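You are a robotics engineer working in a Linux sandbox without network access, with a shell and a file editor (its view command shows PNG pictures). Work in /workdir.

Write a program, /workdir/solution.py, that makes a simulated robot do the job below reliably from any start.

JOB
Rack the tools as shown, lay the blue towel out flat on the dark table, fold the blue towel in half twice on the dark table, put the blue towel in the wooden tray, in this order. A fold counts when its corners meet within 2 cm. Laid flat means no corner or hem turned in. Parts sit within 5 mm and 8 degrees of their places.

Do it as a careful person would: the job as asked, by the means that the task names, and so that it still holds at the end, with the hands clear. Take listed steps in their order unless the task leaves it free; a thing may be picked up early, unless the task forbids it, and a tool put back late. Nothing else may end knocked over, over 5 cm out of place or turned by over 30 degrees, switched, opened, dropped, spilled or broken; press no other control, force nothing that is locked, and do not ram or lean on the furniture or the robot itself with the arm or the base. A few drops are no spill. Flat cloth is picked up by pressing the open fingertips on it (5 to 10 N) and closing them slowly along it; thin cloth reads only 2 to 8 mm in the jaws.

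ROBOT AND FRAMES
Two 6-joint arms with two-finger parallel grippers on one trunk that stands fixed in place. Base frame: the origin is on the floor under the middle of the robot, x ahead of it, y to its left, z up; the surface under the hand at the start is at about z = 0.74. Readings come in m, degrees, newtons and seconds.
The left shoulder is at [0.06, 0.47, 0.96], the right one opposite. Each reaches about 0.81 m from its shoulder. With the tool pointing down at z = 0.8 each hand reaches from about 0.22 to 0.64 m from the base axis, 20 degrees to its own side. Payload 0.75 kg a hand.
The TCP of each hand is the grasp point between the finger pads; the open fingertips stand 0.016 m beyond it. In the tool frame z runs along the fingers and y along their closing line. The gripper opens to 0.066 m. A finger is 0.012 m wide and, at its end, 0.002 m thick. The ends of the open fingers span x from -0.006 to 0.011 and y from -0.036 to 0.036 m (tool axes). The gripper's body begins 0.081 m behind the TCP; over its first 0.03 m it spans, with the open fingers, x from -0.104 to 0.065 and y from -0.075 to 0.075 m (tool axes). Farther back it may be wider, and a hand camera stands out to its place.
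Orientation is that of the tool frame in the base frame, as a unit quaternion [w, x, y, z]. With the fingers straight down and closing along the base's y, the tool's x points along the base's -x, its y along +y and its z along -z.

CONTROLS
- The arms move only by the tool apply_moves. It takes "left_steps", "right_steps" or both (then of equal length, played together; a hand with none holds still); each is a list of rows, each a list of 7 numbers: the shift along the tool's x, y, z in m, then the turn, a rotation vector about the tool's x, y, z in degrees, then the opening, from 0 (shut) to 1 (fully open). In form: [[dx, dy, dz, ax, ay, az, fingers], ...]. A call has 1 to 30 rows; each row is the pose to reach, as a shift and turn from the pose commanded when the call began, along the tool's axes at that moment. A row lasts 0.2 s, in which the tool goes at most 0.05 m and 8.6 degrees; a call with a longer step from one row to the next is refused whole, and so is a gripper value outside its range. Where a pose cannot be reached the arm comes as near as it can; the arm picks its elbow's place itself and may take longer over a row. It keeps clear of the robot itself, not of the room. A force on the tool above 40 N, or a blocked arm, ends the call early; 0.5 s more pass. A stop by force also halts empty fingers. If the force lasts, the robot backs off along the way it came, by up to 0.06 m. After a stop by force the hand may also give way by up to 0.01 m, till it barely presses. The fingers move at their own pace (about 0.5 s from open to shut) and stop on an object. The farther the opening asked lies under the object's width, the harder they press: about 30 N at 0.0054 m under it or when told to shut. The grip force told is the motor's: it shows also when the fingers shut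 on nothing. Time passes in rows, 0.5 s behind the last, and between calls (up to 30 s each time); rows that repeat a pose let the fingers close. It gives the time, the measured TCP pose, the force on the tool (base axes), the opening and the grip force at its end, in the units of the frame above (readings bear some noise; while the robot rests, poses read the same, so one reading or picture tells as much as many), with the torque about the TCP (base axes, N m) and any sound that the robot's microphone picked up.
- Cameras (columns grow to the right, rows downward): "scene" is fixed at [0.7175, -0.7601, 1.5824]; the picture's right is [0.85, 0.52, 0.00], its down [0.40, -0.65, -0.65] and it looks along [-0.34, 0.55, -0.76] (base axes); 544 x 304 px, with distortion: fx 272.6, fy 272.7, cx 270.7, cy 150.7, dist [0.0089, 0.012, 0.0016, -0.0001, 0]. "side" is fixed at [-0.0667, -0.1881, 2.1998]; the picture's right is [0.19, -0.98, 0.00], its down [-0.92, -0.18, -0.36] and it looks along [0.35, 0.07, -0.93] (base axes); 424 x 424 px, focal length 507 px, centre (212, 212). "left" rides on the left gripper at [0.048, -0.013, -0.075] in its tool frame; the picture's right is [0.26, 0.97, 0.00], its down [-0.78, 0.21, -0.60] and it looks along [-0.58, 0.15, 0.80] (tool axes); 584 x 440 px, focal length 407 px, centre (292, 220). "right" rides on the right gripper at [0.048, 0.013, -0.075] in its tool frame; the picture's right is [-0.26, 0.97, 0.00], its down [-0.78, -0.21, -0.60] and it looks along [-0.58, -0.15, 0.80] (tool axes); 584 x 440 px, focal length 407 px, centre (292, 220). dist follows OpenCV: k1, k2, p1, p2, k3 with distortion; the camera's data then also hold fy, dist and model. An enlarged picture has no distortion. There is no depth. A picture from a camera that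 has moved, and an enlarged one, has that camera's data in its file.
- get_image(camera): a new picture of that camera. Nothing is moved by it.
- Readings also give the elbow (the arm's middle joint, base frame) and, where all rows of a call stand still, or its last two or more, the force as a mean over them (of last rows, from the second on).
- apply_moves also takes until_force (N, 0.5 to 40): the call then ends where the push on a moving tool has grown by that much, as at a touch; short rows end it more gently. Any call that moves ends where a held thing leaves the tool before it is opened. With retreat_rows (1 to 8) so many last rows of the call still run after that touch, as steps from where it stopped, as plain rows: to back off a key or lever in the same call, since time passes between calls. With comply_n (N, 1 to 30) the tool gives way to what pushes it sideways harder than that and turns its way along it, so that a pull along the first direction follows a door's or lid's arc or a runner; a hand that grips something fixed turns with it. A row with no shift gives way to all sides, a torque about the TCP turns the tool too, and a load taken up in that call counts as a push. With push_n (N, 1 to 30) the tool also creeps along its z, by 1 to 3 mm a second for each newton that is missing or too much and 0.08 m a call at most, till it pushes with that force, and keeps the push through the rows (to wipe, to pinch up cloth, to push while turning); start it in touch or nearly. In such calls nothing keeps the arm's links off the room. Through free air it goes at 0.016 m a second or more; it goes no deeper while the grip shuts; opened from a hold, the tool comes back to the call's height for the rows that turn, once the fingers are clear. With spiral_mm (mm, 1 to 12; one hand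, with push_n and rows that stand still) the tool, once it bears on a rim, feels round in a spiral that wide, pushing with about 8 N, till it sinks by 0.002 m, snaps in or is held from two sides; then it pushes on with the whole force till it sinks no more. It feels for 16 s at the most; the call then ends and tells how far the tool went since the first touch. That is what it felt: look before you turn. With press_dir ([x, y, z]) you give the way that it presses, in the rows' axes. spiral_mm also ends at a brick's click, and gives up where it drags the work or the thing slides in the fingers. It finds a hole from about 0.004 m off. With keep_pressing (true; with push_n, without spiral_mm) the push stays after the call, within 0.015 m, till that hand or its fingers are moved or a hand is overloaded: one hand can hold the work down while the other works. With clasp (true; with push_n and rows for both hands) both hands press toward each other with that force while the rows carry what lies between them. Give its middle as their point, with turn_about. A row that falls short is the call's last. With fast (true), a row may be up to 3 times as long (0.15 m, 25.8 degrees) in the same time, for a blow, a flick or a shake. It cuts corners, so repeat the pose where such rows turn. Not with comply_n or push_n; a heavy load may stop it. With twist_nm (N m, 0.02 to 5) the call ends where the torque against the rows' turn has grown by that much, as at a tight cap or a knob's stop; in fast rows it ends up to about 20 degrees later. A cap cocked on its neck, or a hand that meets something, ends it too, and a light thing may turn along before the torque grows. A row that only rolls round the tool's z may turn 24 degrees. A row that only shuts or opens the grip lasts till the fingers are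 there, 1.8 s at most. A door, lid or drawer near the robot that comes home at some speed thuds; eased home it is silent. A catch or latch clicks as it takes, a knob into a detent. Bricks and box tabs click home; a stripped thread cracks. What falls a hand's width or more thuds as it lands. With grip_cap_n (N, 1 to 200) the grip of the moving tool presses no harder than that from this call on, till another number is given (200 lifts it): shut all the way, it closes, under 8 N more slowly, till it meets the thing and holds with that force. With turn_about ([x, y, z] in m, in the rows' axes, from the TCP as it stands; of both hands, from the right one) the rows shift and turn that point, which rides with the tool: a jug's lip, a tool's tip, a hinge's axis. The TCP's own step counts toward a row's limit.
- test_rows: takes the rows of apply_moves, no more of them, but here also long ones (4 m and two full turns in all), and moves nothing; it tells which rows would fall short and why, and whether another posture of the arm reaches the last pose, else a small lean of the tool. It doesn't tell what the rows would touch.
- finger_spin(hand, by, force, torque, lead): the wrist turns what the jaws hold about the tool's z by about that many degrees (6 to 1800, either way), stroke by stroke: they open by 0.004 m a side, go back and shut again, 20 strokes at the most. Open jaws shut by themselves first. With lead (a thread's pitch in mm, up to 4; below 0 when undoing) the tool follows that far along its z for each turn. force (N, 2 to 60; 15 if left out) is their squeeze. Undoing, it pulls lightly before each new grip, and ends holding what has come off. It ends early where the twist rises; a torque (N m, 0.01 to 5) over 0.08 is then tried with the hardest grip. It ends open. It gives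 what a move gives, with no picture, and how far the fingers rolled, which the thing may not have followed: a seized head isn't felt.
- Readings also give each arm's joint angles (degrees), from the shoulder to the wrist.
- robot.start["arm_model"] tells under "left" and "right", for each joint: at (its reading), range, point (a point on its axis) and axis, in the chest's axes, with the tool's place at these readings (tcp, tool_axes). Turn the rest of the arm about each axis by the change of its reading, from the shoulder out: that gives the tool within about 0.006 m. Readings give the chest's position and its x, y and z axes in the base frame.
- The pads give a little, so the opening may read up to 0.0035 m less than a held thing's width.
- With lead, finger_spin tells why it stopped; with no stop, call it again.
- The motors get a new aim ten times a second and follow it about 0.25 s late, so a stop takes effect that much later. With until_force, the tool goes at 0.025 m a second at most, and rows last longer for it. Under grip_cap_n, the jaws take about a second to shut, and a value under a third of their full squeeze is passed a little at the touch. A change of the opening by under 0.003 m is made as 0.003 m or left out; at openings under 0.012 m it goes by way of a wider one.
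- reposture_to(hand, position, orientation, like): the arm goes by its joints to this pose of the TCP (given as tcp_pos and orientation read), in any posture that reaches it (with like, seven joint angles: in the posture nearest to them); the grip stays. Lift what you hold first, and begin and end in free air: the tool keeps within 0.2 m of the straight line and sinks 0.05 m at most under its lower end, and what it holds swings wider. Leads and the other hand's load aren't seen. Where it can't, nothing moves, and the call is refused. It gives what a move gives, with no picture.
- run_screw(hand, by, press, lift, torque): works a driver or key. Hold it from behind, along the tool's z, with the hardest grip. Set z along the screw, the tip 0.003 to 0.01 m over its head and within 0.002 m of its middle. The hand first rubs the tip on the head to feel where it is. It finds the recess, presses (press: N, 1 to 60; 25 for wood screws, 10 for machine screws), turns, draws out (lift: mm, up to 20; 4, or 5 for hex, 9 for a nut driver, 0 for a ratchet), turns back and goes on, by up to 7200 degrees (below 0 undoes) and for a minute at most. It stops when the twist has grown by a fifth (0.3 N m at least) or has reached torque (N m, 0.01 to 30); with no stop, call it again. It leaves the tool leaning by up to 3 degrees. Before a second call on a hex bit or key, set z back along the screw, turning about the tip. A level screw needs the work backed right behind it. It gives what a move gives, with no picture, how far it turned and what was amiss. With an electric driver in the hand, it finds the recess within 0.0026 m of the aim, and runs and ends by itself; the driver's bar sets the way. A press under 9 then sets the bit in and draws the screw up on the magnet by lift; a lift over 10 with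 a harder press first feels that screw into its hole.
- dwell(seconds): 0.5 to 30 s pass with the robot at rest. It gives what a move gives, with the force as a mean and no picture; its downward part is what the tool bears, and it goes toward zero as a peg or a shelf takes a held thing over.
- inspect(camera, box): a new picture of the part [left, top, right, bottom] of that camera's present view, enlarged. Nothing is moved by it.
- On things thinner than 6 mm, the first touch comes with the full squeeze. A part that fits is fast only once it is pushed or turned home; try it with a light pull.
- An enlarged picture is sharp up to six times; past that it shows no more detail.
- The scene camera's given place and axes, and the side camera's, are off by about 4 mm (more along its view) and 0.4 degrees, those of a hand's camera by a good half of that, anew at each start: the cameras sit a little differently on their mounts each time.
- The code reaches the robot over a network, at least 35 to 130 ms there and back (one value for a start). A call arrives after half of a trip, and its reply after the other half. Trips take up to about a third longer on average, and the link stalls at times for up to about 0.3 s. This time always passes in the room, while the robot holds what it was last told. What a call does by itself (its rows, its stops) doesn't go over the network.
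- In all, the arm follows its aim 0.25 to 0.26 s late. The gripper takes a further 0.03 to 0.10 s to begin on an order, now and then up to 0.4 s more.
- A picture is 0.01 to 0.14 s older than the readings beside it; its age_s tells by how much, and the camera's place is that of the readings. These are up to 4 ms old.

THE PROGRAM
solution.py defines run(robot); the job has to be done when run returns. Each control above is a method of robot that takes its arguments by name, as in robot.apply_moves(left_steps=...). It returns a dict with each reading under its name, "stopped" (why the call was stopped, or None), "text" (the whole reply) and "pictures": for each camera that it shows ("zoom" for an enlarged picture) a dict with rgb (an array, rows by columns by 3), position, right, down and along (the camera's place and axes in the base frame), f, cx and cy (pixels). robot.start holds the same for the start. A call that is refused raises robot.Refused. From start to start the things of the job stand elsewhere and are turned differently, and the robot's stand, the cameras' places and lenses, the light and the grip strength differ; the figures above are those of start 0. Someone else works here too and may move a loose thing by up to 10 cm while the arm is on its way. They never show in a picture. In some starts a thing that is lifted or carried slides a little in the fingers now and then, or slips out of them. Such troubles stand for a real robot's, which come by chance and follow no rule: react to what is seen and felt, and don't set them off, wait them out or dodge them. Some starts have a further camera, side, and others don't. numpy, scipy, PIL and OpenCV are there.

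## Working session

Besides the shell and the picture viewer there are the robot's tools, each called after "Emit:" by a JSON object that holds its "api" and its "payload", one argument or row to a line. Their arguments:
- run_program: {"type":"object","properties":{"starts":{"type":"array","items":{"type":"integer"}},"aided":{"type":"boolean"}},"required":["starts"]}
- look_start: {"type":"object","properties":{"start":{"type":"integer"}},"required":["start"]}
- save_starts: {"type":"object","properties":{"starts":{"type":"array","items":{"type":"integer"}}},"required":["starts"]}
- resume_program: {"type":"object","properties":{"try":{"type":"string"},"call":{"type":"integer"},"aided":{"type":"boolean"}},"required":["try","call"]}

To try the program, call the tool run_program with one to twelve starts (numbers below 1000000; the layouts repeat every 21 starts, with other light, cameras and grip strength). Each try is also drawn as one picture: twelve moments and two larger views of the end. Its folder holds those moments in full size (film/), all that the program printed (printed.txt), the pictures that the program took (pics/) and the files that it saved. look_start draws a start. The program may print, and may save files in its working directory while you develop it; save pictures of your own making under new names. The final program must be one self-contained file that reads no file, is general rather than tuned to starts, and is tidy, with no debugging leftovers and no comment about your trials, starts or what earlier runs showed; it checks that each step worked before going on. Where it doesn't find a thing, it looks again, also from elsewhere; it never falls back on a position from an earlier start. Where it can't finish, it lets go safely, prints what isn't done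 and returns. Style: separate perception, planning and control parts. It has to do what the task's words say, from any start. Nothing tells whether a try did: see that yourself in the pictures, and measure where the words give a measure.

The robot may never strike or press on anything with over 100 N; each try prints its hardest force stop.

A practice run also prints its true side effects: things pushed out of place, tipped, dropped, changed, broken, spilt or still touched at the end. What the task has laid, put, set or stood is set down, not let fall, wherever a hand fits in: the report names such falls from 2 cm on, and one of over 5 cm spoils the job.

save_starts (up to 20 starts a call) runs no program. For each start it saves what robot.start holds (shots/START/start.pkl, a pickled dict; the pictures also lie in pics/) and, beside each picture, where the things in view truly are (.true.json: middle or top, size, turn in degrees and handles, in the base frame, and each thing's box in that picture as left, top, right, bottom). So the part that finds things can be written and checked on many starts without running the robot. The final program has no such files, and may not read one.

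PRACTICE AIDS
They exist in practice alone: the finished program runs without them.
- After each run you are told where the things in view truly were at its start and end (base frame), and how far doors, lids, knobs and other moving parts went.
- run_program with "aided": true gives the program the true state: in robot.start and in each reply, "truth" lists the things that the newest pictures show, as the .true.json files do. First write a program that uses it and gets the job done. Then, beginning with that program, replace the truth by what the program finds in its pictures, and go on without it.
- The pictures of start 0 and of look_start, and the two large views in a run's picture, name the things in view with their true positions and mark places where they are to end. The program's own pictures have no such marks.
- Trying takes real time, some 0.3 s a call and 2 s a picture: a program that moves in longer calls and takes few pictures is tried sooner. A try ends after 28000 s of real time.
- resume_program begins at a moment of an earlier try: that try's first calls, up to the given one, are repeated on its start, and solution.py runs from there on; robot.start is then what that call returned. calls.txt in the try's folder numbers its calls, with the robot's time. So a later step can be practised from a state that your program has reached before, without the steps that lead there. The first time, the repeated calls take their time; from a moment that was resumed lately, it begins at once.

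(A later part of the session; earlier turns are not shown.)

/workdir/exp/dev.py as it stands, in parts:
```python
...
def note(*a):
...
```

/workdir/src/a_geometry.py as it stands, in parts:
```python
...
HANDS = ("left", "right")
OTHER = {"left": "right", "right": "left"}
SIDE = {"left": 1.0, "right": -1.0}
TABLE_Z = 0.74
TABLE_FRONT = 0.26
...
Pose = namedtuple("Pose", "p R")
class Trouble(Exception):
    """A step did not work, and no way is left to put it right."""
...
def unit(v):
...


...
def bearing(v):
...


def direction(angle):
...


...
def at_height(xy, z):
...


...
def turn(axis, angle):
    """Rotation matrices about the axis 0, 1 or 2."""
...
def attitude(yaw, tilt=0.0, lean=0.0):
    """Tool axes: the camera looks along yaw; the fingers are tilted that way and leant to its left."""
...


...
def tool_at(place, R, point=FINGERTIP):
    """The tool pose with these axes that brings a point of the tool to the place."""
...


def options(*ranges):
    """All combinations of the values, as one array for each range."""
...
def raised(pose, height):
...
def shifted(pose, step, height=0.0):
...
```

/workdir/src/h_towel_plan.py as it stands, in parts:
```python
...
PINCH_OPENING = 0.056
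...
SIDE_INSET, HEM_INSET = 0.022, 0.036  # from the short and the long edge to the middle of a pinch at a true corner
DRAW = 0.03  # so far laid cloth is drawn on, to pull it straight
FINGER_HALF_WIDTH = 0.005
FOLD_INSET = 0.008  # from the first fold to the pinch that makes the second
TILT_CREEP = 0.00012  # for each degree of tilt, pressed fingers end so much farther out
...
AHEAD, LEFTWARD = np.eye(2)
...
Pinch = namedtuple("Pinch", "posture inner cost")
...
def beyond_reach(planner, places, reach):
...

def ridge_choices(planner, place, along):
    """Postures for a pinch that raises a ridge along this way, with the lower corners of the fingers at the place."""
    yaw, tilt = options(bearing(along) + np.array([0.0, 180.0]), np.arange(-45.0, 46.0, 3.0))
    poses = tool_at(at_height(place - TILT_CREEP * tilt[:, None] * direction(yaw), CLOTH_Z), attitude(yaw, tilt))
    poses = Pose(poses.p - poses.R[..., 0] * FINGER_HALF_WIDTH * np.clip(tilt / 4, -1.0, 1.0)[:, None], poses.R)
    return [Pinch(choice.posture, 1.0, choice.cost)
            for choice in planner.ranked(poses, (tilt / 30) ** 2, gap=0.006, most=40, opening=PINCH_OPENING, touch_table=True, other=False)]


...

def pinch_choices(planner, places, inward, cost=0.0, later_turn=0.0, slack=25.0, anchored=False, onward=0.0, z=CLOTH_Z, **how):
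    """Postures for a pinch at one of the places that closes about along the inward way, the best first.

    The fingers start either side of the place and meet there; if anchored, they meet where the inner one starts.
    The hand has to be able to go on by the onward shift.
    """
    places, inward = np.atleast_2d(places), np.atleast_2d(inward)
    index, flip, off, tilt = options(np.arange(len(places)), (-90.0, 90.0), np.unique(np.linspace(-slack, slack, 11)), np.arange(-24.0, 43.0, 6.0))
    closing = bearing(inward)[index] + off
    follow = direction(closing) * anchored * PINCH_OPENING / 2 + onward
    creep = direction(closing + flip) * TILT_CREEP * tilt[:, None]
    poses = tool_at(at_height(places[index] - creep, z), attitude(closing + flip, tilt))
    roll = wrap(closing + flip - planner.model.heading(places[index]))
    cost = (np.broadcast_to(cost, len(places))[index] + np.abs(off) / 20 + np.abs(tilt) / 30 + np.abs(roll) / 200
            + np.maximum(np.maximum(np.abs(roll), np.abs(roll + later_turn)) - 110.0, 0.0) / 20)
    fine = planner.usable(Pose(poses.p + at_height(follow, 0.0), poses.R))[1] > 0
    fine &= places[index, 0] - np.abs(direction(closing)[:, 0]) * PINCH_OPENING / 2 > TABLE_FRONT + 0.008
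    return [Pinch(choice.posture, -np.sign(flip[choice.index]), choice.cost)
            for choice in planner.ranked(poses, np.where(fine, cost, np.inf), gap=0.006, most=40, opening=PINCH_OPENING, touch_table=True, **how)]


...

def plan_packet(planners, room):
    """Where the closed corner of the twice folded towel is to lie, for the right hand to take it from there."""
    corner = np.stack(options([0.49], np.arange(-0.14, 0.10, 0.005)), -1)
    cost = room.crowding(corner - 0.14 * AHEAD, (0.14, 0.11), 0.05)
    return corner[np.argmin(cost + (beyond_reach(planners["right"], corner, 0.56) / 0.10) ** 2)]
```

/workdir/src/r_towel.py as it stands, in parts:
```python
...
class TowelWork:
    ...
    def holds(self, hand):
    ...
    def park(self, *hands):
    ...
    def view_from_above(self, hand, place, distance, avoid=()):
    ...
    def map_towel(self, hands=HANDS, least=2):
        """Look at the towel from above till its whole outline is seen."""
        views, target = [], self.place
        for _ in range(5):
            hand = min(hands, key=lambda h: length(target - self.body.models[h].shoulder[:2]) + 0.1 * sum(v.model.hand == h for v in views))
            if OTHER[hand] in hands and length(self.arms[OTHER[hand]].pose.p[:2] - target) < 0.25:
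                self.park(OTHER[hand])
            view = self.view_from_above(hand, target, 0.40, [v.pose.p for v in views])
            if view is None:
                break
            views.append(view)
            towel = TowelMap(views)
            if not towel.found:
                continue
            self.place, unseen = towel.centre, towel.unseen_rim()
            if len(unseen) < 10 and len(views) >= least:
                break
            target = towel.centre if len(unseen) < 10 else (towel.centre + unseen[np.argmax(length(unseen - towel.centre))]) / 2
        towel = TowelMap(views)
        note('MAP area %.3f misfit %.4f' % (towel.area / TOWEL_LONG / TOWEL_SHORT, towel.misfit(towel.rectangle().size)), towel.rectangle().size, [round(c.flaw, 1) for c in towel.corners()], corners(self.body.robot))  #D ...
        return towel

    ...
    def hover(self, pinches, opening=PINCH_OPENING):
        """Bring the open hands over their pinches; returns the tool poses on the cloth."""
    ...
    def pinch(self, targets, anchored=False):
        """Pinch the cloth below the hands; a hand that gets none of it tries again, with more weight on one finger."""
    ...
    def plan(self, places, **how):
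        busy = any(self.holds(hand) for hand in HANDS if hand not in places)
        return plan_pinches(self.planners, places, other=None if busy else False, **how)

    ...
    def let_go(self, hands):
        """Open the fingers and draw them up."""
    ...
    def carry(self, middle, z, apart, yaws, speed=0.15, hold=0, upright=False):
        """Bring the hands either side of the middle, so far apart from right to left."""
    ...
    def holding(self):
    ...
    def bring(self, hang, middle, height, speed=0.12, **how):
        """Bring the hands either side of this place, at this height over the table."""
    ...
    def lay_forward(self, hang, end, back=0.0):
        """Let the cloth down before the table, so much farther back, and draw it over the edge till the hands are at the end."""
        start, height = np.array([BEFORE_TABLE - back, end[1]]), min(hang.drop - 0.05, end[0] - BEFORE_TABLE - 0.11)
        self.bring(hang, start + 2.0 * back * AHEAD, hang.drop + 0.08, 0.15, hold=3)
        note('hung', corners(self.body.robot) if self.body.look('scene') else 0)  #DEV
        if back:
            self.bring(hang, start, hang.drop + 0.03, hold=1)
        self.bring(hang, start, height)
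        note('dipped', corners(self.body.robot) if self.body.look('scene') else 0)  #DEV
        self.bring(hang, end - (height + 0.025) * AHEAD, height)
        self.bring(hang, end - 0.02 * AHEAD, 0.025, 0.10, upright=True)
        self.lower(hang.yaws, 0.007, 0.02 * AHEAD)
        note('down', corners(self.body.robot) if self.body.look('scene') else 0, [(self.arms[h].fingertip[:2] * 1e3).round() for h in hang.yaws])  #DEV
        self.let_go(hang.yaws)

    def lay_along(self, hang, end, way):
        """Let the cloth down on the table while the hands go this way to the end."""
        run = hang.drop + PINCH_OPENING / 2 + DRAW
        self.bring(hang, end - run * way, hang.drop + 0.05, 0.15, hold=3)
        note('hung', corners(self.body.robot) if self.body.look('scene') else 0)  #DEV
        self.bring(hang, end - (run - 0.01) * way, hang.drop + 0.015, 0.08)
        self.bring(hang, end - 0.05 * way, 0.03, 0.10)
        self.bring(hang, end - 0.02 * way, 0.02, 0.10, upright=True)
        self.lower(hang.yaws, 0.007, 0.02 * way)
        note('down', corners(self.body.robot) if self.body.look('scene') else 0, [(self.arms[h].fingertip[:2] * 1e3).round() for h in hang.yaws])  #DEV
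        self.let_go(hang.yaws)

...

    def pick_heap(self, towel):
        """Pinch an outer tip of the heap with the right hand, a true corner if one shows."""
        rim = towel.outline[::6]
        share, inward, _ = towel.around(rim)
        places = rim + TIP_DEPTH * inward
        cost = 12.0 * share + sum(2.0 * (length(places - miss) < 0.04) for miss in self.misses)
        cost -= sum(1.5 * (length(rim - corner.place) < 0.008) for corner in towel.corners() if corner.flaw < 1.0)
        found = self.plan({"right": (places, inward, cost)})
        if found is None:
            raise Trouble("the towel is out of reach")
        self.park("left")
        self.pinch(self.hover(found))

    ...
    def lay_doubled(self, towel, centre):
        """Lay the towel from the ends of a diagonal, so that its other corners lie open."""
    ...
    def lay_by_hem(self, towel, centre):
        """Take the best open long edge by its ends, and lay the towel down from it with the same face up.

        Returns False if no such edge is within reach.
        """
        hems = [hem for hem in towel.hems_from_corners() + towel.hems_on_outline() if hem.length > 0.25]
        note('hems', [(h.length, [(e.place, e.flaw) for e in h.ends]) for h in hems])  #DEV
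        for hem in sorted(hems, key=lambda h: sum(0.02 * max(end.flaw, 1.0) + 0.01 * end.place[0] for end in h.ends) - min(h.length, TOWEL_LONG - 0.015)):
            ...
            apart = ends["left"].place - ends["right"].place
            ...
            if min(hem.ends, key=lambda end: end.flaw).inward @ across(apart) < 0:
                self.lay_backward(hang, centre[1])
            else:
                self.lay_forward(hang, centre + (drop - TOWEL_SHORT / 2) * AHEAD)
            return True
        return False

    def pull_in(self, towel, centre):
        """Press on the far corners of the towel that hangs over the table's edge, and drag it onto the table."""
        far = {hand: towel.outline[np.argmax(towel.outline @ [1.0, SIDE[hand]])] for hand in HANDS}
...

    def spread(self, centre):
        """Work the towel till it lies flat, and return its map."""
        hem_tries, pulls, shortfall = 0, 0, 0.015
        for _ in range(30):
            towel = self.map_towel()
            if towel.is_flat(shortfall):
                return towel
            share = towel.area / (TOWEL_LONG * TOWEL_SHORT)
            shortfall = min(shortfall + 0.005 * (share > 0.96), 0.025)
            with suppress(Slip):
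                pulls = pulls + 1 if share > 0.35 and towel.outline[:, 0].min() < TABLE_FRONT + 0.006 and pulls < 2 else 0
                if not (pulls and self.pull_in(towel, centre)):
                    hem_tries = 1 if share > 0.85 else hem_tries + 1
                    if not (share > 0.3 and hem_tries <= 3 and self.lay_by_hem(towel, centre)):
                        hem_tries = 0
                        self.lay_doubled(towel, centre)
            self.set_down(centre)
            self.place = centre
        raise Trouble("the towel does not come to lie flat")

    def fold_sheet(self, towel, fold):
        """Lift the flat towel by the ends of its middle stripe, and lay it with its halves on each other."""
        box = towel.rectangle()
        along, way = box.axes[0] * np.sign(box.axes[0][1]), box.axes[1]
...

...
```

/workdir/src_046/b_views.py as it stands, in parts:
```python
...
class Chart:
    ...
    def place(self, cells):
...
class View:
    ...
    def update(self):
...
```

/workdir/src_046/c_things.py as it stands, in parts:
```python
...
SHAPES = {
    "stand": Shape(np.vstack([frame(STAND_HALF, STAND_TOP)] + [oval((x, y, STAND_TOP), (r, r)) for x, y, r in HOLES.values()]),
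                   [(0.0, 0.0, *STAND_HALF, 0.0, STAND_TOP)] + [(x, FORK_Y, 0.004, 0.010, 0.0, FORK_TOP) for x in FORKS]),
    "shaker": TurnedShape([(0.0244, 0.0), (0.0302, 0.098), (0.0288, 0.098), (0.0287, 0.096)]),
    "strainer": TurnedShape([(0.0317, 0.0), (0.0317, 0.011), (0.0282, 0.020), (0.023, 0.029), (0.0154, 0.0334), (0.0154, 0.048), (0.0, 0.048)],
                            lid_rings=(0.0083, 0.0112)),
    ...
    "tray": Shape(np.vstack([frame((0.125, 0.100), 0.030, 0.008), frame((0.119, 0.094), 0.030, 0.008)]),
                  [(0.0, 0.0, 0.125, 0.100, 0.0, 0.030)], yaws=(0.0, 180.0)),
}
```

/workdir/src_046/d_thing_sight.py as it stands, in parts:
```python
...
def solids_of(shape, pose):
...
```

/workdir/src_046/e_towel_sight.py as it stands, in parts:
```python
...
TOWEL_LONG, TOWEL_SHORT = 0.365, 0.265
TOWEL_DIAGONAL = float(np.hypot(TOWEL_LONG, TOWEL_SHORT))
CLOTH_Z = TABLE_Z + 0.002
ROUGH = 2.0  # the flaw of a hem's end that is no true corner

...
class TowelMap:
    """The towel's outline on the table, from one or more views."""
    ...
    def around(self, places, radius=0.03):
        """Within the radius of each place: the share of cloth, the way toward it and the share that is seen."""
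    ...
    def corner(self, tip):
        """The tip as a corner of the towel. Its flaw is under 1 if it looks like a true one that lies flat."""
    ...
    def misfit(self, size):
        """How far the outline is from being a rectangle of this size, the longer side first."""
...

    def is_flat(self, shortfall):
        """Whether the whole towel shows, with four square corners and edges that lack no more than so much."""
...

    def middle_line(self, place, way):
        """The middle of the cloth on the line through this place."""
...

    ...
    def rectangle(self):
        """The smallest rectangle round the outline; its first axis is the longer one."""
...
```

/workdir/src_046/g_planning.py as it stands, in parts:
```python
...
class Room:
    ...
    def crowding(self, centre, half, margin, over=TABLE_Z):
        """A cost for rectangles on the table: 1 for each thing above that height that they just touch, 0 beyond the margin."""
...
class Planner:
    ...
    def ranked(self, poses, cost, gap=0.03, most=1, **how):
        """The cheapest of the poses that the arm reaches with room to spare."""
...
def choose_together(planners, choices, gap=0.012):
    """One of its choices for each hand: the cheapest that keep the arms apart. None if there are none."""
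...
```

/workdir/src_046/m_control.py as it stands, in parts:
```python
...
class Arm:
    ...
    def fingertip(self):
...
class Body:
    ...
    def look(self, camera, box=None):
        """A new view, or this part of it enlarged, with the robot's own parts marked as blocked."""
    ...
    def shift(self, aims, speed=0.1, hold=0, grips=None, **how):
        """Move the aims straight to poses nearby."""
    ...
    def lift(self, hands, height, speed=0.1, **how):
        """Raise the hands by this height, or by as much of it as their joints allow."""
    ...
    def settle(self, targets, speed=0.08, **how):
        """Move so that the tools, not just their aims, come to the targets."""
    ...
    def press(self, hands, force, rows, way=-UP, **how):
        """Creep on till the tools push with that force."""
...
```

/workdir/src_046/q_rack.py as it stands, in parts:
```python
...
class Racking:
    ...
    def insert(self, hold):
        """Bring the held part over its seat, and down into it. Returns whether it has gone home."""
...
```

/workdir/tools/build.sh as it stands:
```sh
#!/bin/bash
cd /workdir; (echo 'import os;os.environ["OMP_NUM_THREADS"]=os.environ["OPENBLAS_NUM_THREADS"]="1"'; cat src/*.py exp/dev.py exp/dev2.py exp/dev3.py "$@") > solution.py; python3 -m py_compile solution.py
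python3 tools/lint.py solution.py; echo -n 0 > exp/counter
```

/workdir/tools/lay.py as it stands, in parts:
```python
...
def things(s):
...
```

```bash
cd /workdir; cp -r src src_049; python3 - <<'EOF'
import re
def sub(path, old, new, count=1):
    s=open(path).read()
    assert old in s, (path, old[:60])
    open(path,'w').write(s.replace(old,new,count))
def between(path, a, b, new):
    s=open(path).read(); i=s.index(a); j=s.index(b,i) if b else len(s)
    open(path,'w').write(s[:i]+new+s[j:])

sub('src/c_things.py','''[(0.0, 0.0, 0.125, 0.100, 0.0, 0.030)], yaws=(0.0, 180.0)),''',
'''[wall for s in (-1, 1) for wall in ((0.122 * s, 0.0, 0.003, 0.100, 0.0, 0.030), (0.0, 0.097 * s, 0.125, 0.003, 0.0, 0.030))],
                  yaws=(0.0, 180.0)),''')

P='src/e_towel_sight.py'
sub(P,'''CLOTH_Z = TABLE_Z + 0.002
''','''FLAT_SIZE = np.array([0.379, 0.279])  # of the flat towel's outline in a map
CLOTH_Z = TABLE_Z + 0.002
''')
between(P,'    def is_flat(','    def middle_line(','''    def share(self):
        """How much of the flat towel's area shows."""
        return self.area / FLAT_SIZE.prod()

    def unevenness(self):
        """Under 1 if the whole towel shows, with straight edges and four square corners."""
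        box = self.rectangle()
        corners = self.outline[((self.outline - box.centre) @ box.axes.T @ [[1, 1, -1, -1], [1, -1, -1, 1]]).argmax(0)]
        share, _, seen = self.around(corners, 0.02)
        return max((1.0 - self.share()) / 0.05, self.misfit(FLAT_SIZE) / 0.018, share.max() / 0.375, (1.0 - seen.min()) / 0.25)

    def outer_corner(self, way):
        return self.outline[np.argmax(self.outline @ way)]

''')

P='src/h_towel_plan.py'
sub(P,'''DRAW = 0.03  # so far laid cloth is drawn on, to pull it straight
''','')
between(P,'def ridge_choices(','def pinch_choices(','''def plan_run(planners, room, y):
    """How far out the hanging towel may touch down, to be drawn toward the robot from there."""
    x = np.arange(0.50, 0.605, 0.01)
    middle = np.stack([x, 0 * x + y], -1)
    cost = np.maximum.accumulate(room.crowding(middle, (0.01, TOWEL_LONG / 2), 0.04))
    cost += sum(3.0 * beyond_reach(planners[hand], middle + SIDE[hand] * 0.16 * LEFTWARD, 0.65) for hand in HANDS)
    return x[np.argmin(cost - x)]


def ridge_choices(planner, place, along, slack):
    """Postures for a pinch that raises a ridge about along this way, with the lower corners of the fingers at the place."""
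    flip, off, tilt = options((0.0, 180.0), np.unique(np.linspace(-slack, slack, 5)), np.arange(-45.0, 46.0, 3.0))
    yaw = bearing(along) + flip + off
    poses = tool_at(at_height(place - TILT_CREEP * tilt[:, None] * direction(yaw), CLOTH_Z), attitude(yaw, tilt))
    poses = Pose(poses.p - poses.R[..., 0] * FINGER_HALF_WIDTH * np.clip(tilt / 4, -1.0, 1.0)[:, None], poses.R)
    ranking = planner.ranked(poses, (tilt / 30) ** 2 + np.abs(off) / 8, gap=0.006, most=100, opening=PINCH_OPENING, touch_table=True, other=False)
    return [Pinch(choice.posture, 1.0, choice.cost) for choice in ranking]


def plan_ridge(planners, far_place, near_place):
    """Which hand is to pinch at the far place, and a Pinch for each hand (or None)."""
    along = unit(far_place - near_place)
    plans = [(far, choose_together(planners, {far: ridge_choices(planners[far], far_place, along, 0.0),
                                              OTHER[far]: ridge_choices(planners[OTHER[far]], near_place, along, 24.0)}, 0.024)) for far in HANDS]
    return min(plans, key=lambda plan: sum(pinch.cost for pinch in plan[1].values()) if plan[1] else np.inf)


''')
between(P,'def plan_packet(',None,'''def plan_packet(planners, room):
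    """Where the middle of the second fold is to lie, for the right hand to take the folded towel from there."""
    fold = np.stack(options([0.485], np.arange(-0.10, 0.06, 0.005)), -1)
    cost = room.crowding(fold - 0.13 * AHEAD, (0.13, 0.075), 0.04)
    return fold[np.argmin(cost + (beyond_reach(planners["right"], fold, 0.57) / 0.10) ** 2 + 0.5 * np.abs(fold[:, 1]))]


''')

P='src/r_towel.py'
between(P,'    def lay_along(','    def pick_heap(','''    def pin(self, corners, onward):
        """Press the fingertips on the cloth inside these far corners, from where the hands can go on by that shift."""
        places = {hand: (corner - [0.02, 0.035 * SIDE[hand]], LEFTWARD, 0.0, 0.0, 45.0, False, onward) for hand, corner in corners.items()}
        targets = self.hover(self.plan(places), 0.02)
        for height in (0.028, 0.01, -0.001):
            self.body.settle({hand: raised(t, height) for hand, t in targets.items()})
        self.body.press(targets, 6.0, 4, keep_pressing=True)

    def drag(self, corners, centre):
        """Slide the pinned far corners to where they belong, and lift the hands."""
        aside = np.clip(centre[1] - (corners["left"][1] + corners["right"][1]) / 2, -0.03, 0.03)
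        shifts = {hand: (np.clip(centre[0] + TOWEL_SHORT / 2 - corners[hand][0], 0.02, 0.14), aside + 0.004 * SIDE[hand]) for hand in HANDS}
        self.body.shift({hand: shifted(arm.aim, shifts[hand]) for hand, arm in self.arms.items()}, 0.05, 1, push_n=6.0)
        note('pulled', shifts, corners_now(self))  #DEV
        self.body.lift(HANDS, 0.09)

    def pull_in(self, towel, centre):
        """Drag the towel that hangs over the table's edge onto the table."""
        corners = {hand: towel.outer_corner([1.0, SIDE[hand]]) for hand in HANDS}
        self.pin(corners, (centre[0] + TOWEL_SHORT / 2 - min(corner[0] for corner in corners.values())) * AHEAD)
        self.drag(corners, centre)

    def lay_backward(self, hang, centre):
        """Draw the cloth down toward the robot till the held hem hangs over the table's edge, and drag it back by its far corners.

        One hand at a time changes over, so that the towel cannot slide off.
        """
        start, free = plan_run(self.planners, self.room, centre[1]), hang.drop + 0.018
        end = TABLE_FRONT - (0.015 if start > 0.515 else 0.035)
        self.bring(hang, (start, centre[1]), free + 0.035, 0.15, hold=3)
        note('hung', start, corners_now(self))  #DEV
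        for x, height in ((start - 0.005, free + 0.012), (start - 0.075, free - 0.012), (start - 0.13, free - 0.05), (end + 0.02, 0.035), (end, 0.02)):
            self.bring(hang, (x, centre[1]), height)
        note('edge', corners_now(self), [(self.arms[h].fingertip * 1e3).round() for h in hang.yaws])  #DEV
        corners = {}
        for hand in HANDS:
            self.let_go([hand])
            view = self.view_from_above(hand, np.array([end + free - 0.03, centre[1] + SIDE[hand] * 0.15]), 0.30)
            towel = view and TowelMap([view])
            if not (towel and towel.found):
                raise Slip
            corners[hand] = towel.outer_corner([1.0, SIDE[hand]])
            note('far', hand, corners[hand], corners_now(self, False))  #DEV
            self.pin({hand: corners[hand]}, (centre[0] + TOWEL_SHORT / 2 - end - free) * AHEAD)
        self.drag(corners, centre)

    def set_down(self, centre):
        """Put on the table whatever the hands still hold, and open them."""
        idle = [hand for hand in HANDS if not self.holds(hand)]
        for hand in idle:
            if self.arms[hand].grip == 0 or self.arms[hand].fingertip[2] < TABLE_Z + 0.03:
                self.let_go([hand])
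        for hand in sorted(HANDS, key=lambda hand: -self.arms[hand].fingertip[0]):
            arm = self.arms[hand]
            if self.holding() == [hand] and (arm.fingertip[2] > TABLE_Z + 0.08 or arm.fingertip[0] < TABLE_FRONT + 0.03):
                self.park(OTHER[hand])
                with suppress(Slip):
                    for z in (max(arm.fingertip[2], TABLE_Z + 0.40), TABLE_Z + 0.04):
                        self.carry(centre + [0.03, 0.05 * SIDE[hand]], z, np.zeros(2), {hand: self.yaws()[hand]})
            if arm.grip == 0:
                self.let_go([hand])

''')
between(P,'    def pull_in(self, towel, centre):\n        """Press on the far','    def fold_sheet(','''    def spread(self, centre):
        """Work the towel till it lies flat, and return its map."""
        hem_tries, pulls, allowed = 0, 0, 1.0
        for _ in range(30):
            towel = self.map_towel()
            if towel.unevenness() < allowed:
                return towel
            share = towel.share()
            allowed += 0.08 * (share > 0.9)
            pulls = pulls + 1 if share > 0.32 and towel.outline[:, 0].min() < TABLE_FRONT + 0.006 and pulls < 2 else 0
            with suppress(Slip):
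                if pulls:
                    self.pull_in(towel, centre)
                else:
                    hem_tries = 1 if share > 0.78 else hem_tries + 1
                    if not (share > 0.27 and hem_tries <= 3 and self.lay_by_hem(towel, centre)):
                        hem_tries = 0
                        self.lay_doubled(towel, centre)
            self.set_down(centre)
            self.place = centre
        raise Trouble("the towel does not come to lie flat")

''')
sub(P,'self.lay_backward(hang, centre[1])','self.lay_backward(hang, centre)')
sub(P,'''busy = any(self.holds(hand) for hand in HANDS if hand not in places)''','''busy = any(self.holds(hand) or self.arms[hand].fingertip[2] < TABLE_Z + 0.03 for hand in HANDS if hand not in places)''')
sub(P,'''note('MAP area %.3f misfit %.4f' % (towel.area / TOWEL_LONG / TOWEL_SHORT, towel.misfit(towel.rectangle().size)), towel.rectangle().size, [round(c.flaw, 1) for c in towel.corners()], corners(self.body.robot))  #DEV''',
'''note('MAP share %.3f misfit %.4f un %.2f' % (towel.share(), towel.misfit(towel.rectangle().size), towel.unevenness()), towel.rectangle().size, [round(c.flaw, 1) for c in towel.corners()], corners_now(self, False))  #DEV''')
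s=open(P).read()
s=s.replace("corners(self.body.robot) if self.body.look('scene') else 0","corners_now(self)")
open(P,'w').write(s)
open('exp/dev3.py','a').write('''
def corners_now(W,look=True):
    if look: W.body.look('scene')
    return corners(W.body.robot)
''')
sub('exp/dev.py','''    return T
def corners''','''    t=T['wooden tray'];b.room.solids['wooden tray']=solids_of(SHAPES['tray'],Pose(at_height(t['centre'],TABLE_Z),turn(2,t['yaw'])))
    return T
def corners''')
EOF
grep -n "def solids_of" -A8 src/*.py; sed -n '/def map_towel/,/def work_fingers/p' src/r_towel.py | head -30; python3 - <<'EOF'
import sys;sys.path.insert(0,'/workdir/tools')
from lay import things
for n in range(21):
    T=things(n);T.update(things(n+21) if n<19 else {})
    t=T['wooden tray'];r=T.get('spoon rest');s=T['tool stand']
    print(n,'tray',t['centre'][:2],t['yaw'],'rest',r and (r['centre'][:2],r['yaw']),'stand',s['centre'][:2],s['yaw'])
EOF
```

```text
src/d_thing_sight.py:186:def solids_of(shape, pose):
src/d_thing_sight.py-187-    yaw = bearing(pose.R[:, 0])
src/d_thing_sight.py-188-    return [Solid(pose.p + pose.R @ (x, y, 0.0), pose.p[2] + top, (a, b), yaw, radius) for x, y, a, b, radius, top in shape.blocks]
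src/d_thing_sight.py-189-
src/d_thing_sight.py-190-
    def map_towel(self, hands=HANDS, least=2):
        """Look at the towel from above till its whole outline is seen."""
        views, target = [], self.place
        for _ in range(5):
            hand = min(hands, key=lambda h: length(target - self.body.models[h].shoulder[:2]) + 0.1 * sum(v.model.hand == h for v in views))
            if OTHER[hand] in hands and length(self.arms[OTHER[hand]].pose.p[:2] - target) < 0.25:
                self.park(OTHER[hand])
            view = self.view_from_above(hand, target, 0.40, [v.pose.p for v in views])
            if view is None:
                break
            views.append(view)
            towel = TowelMap(views)
            if not towel.found:
                continue
            self.place, unseen = towel.centre, towel.unseen_rim()
            if len(unseen) < 10 and len(views) >= least:
                break
            target = towel.centre if len(unseen) < 10 else (towel.centre + unseen[np.argmax(length(unseen - towel.centre))]) / 2
        towel = TowelMap(views)
        note('MAP share %.3f misfit %.4f un %.2f' % (towel.share(), towel.misfit(towel.rectangle().size), towel.unevenness()), towel.rectangle().size, [round(c.flaw, 1) for c in towel.corners()], corners_now(self, False))  #DEV
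        return towel

    def work_fingers(self, hands, openings, force, inward, **how):
0 tray [0.37, -0.467] -88.0 rest ([0.296, 0.274], -87.0) stand [0.554, 0.269] 87.0
1 tray [0.383, -0.363] -92.0 rest ([0.406, 0.372], -69.0) stand [0.597, 0.238] -95.0
2 tray [0.381, -0.457] -86.0 rest ([0.299, 0.252], -93.0) stand [0.589, 0.249] -113.0
3 tray [0.368, -0.265] -91.0 rest ([0.295, 0.309], -95.0) stand [0.592, 0.385] 63.0
4 tray [0.367, -0.27] -90.0 rest ([0.292, 0.315], -90.0) stand [0.583, 0.441] 70.0
5 tray [0.386, -0.382] -87.0 rest ([0.304, 0.418], -87.0) stand [0.597, 0.318] -91.0
6 tray [0.381, -0.311] -94.0 rest ([0.293, 0.353], -83.0) stand [0.548, 0.448] -37.0
7 tray [0.38, -0.399] -94.0 rest ([0.293, 0.323], -90.0) stand [0.588, 0.232] 106.0
8 tray [0.385, -0.335] -87.0 rest ([0.29, 0.289], -87.0) stand [0.573, 0.449] -131.0
9 tray [0.382, -0.477] -86.0 rest ([0.295, 0.209], -82.0) stand [0.594, 0.216] -107.0
10 tray [0.384, -0.348] -92.0 rest ([0.285, 0.397], -85.0) stand [0.623, 0.328] -84.0
11 tray [0.382, -0.433] -91.0 rest ([0.305, 0.14], -79.0) stand [0.63, 0.256] -86.0
12 tray [0.378, -0.454] -91.0 rest None stand [0.633, 0.193] -93.0
13 tray [0.385, -0.442] -93.0 rest ([0.328, 0.181], -97.0) stand [0.585, 0.113] -58.0
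14 tray [0.372, -0.237] -88.0 rest ([0.285, 0.382], -90.0) stand [0.61, 0.401] 94.0
15 tray [0.378, -0.327] -87.0 rest ([0.297, 0.324], -83.0) stand [0.568, 0.32] -88.0
16 tray [0.373, -0.455] -92.0 rest ([0.319, 0.203], -76.0) stand [0.604, 0.255] -97.0
17 tray [0.38, -0.357] -95.0 rest ([0.345, 0.374], -75.0) stand [0.593, 0.332] 95.0
18 tray [0.39, -0.36] -90.0 rest ([0.317, 0.268], -82.0) stand [0.559, 0.438] -72.0
19 tray [0.384, -0.491] -88.0 rest ([0.337, 0.247], -100.0) stand [0.612, 0.297] -82.0
20 tray [0.381, -0.374] -93.0 rest ([0.299, 0.326], -95.0) stand [0.569, 0.347] -171.0Traceback (most recent call last):
  File "<stdin>", line 174, in <module>
  File "<stdin>", line 4, in sub
AssertionError: ('exp/dev.py', '    return T\ndef corners')
```

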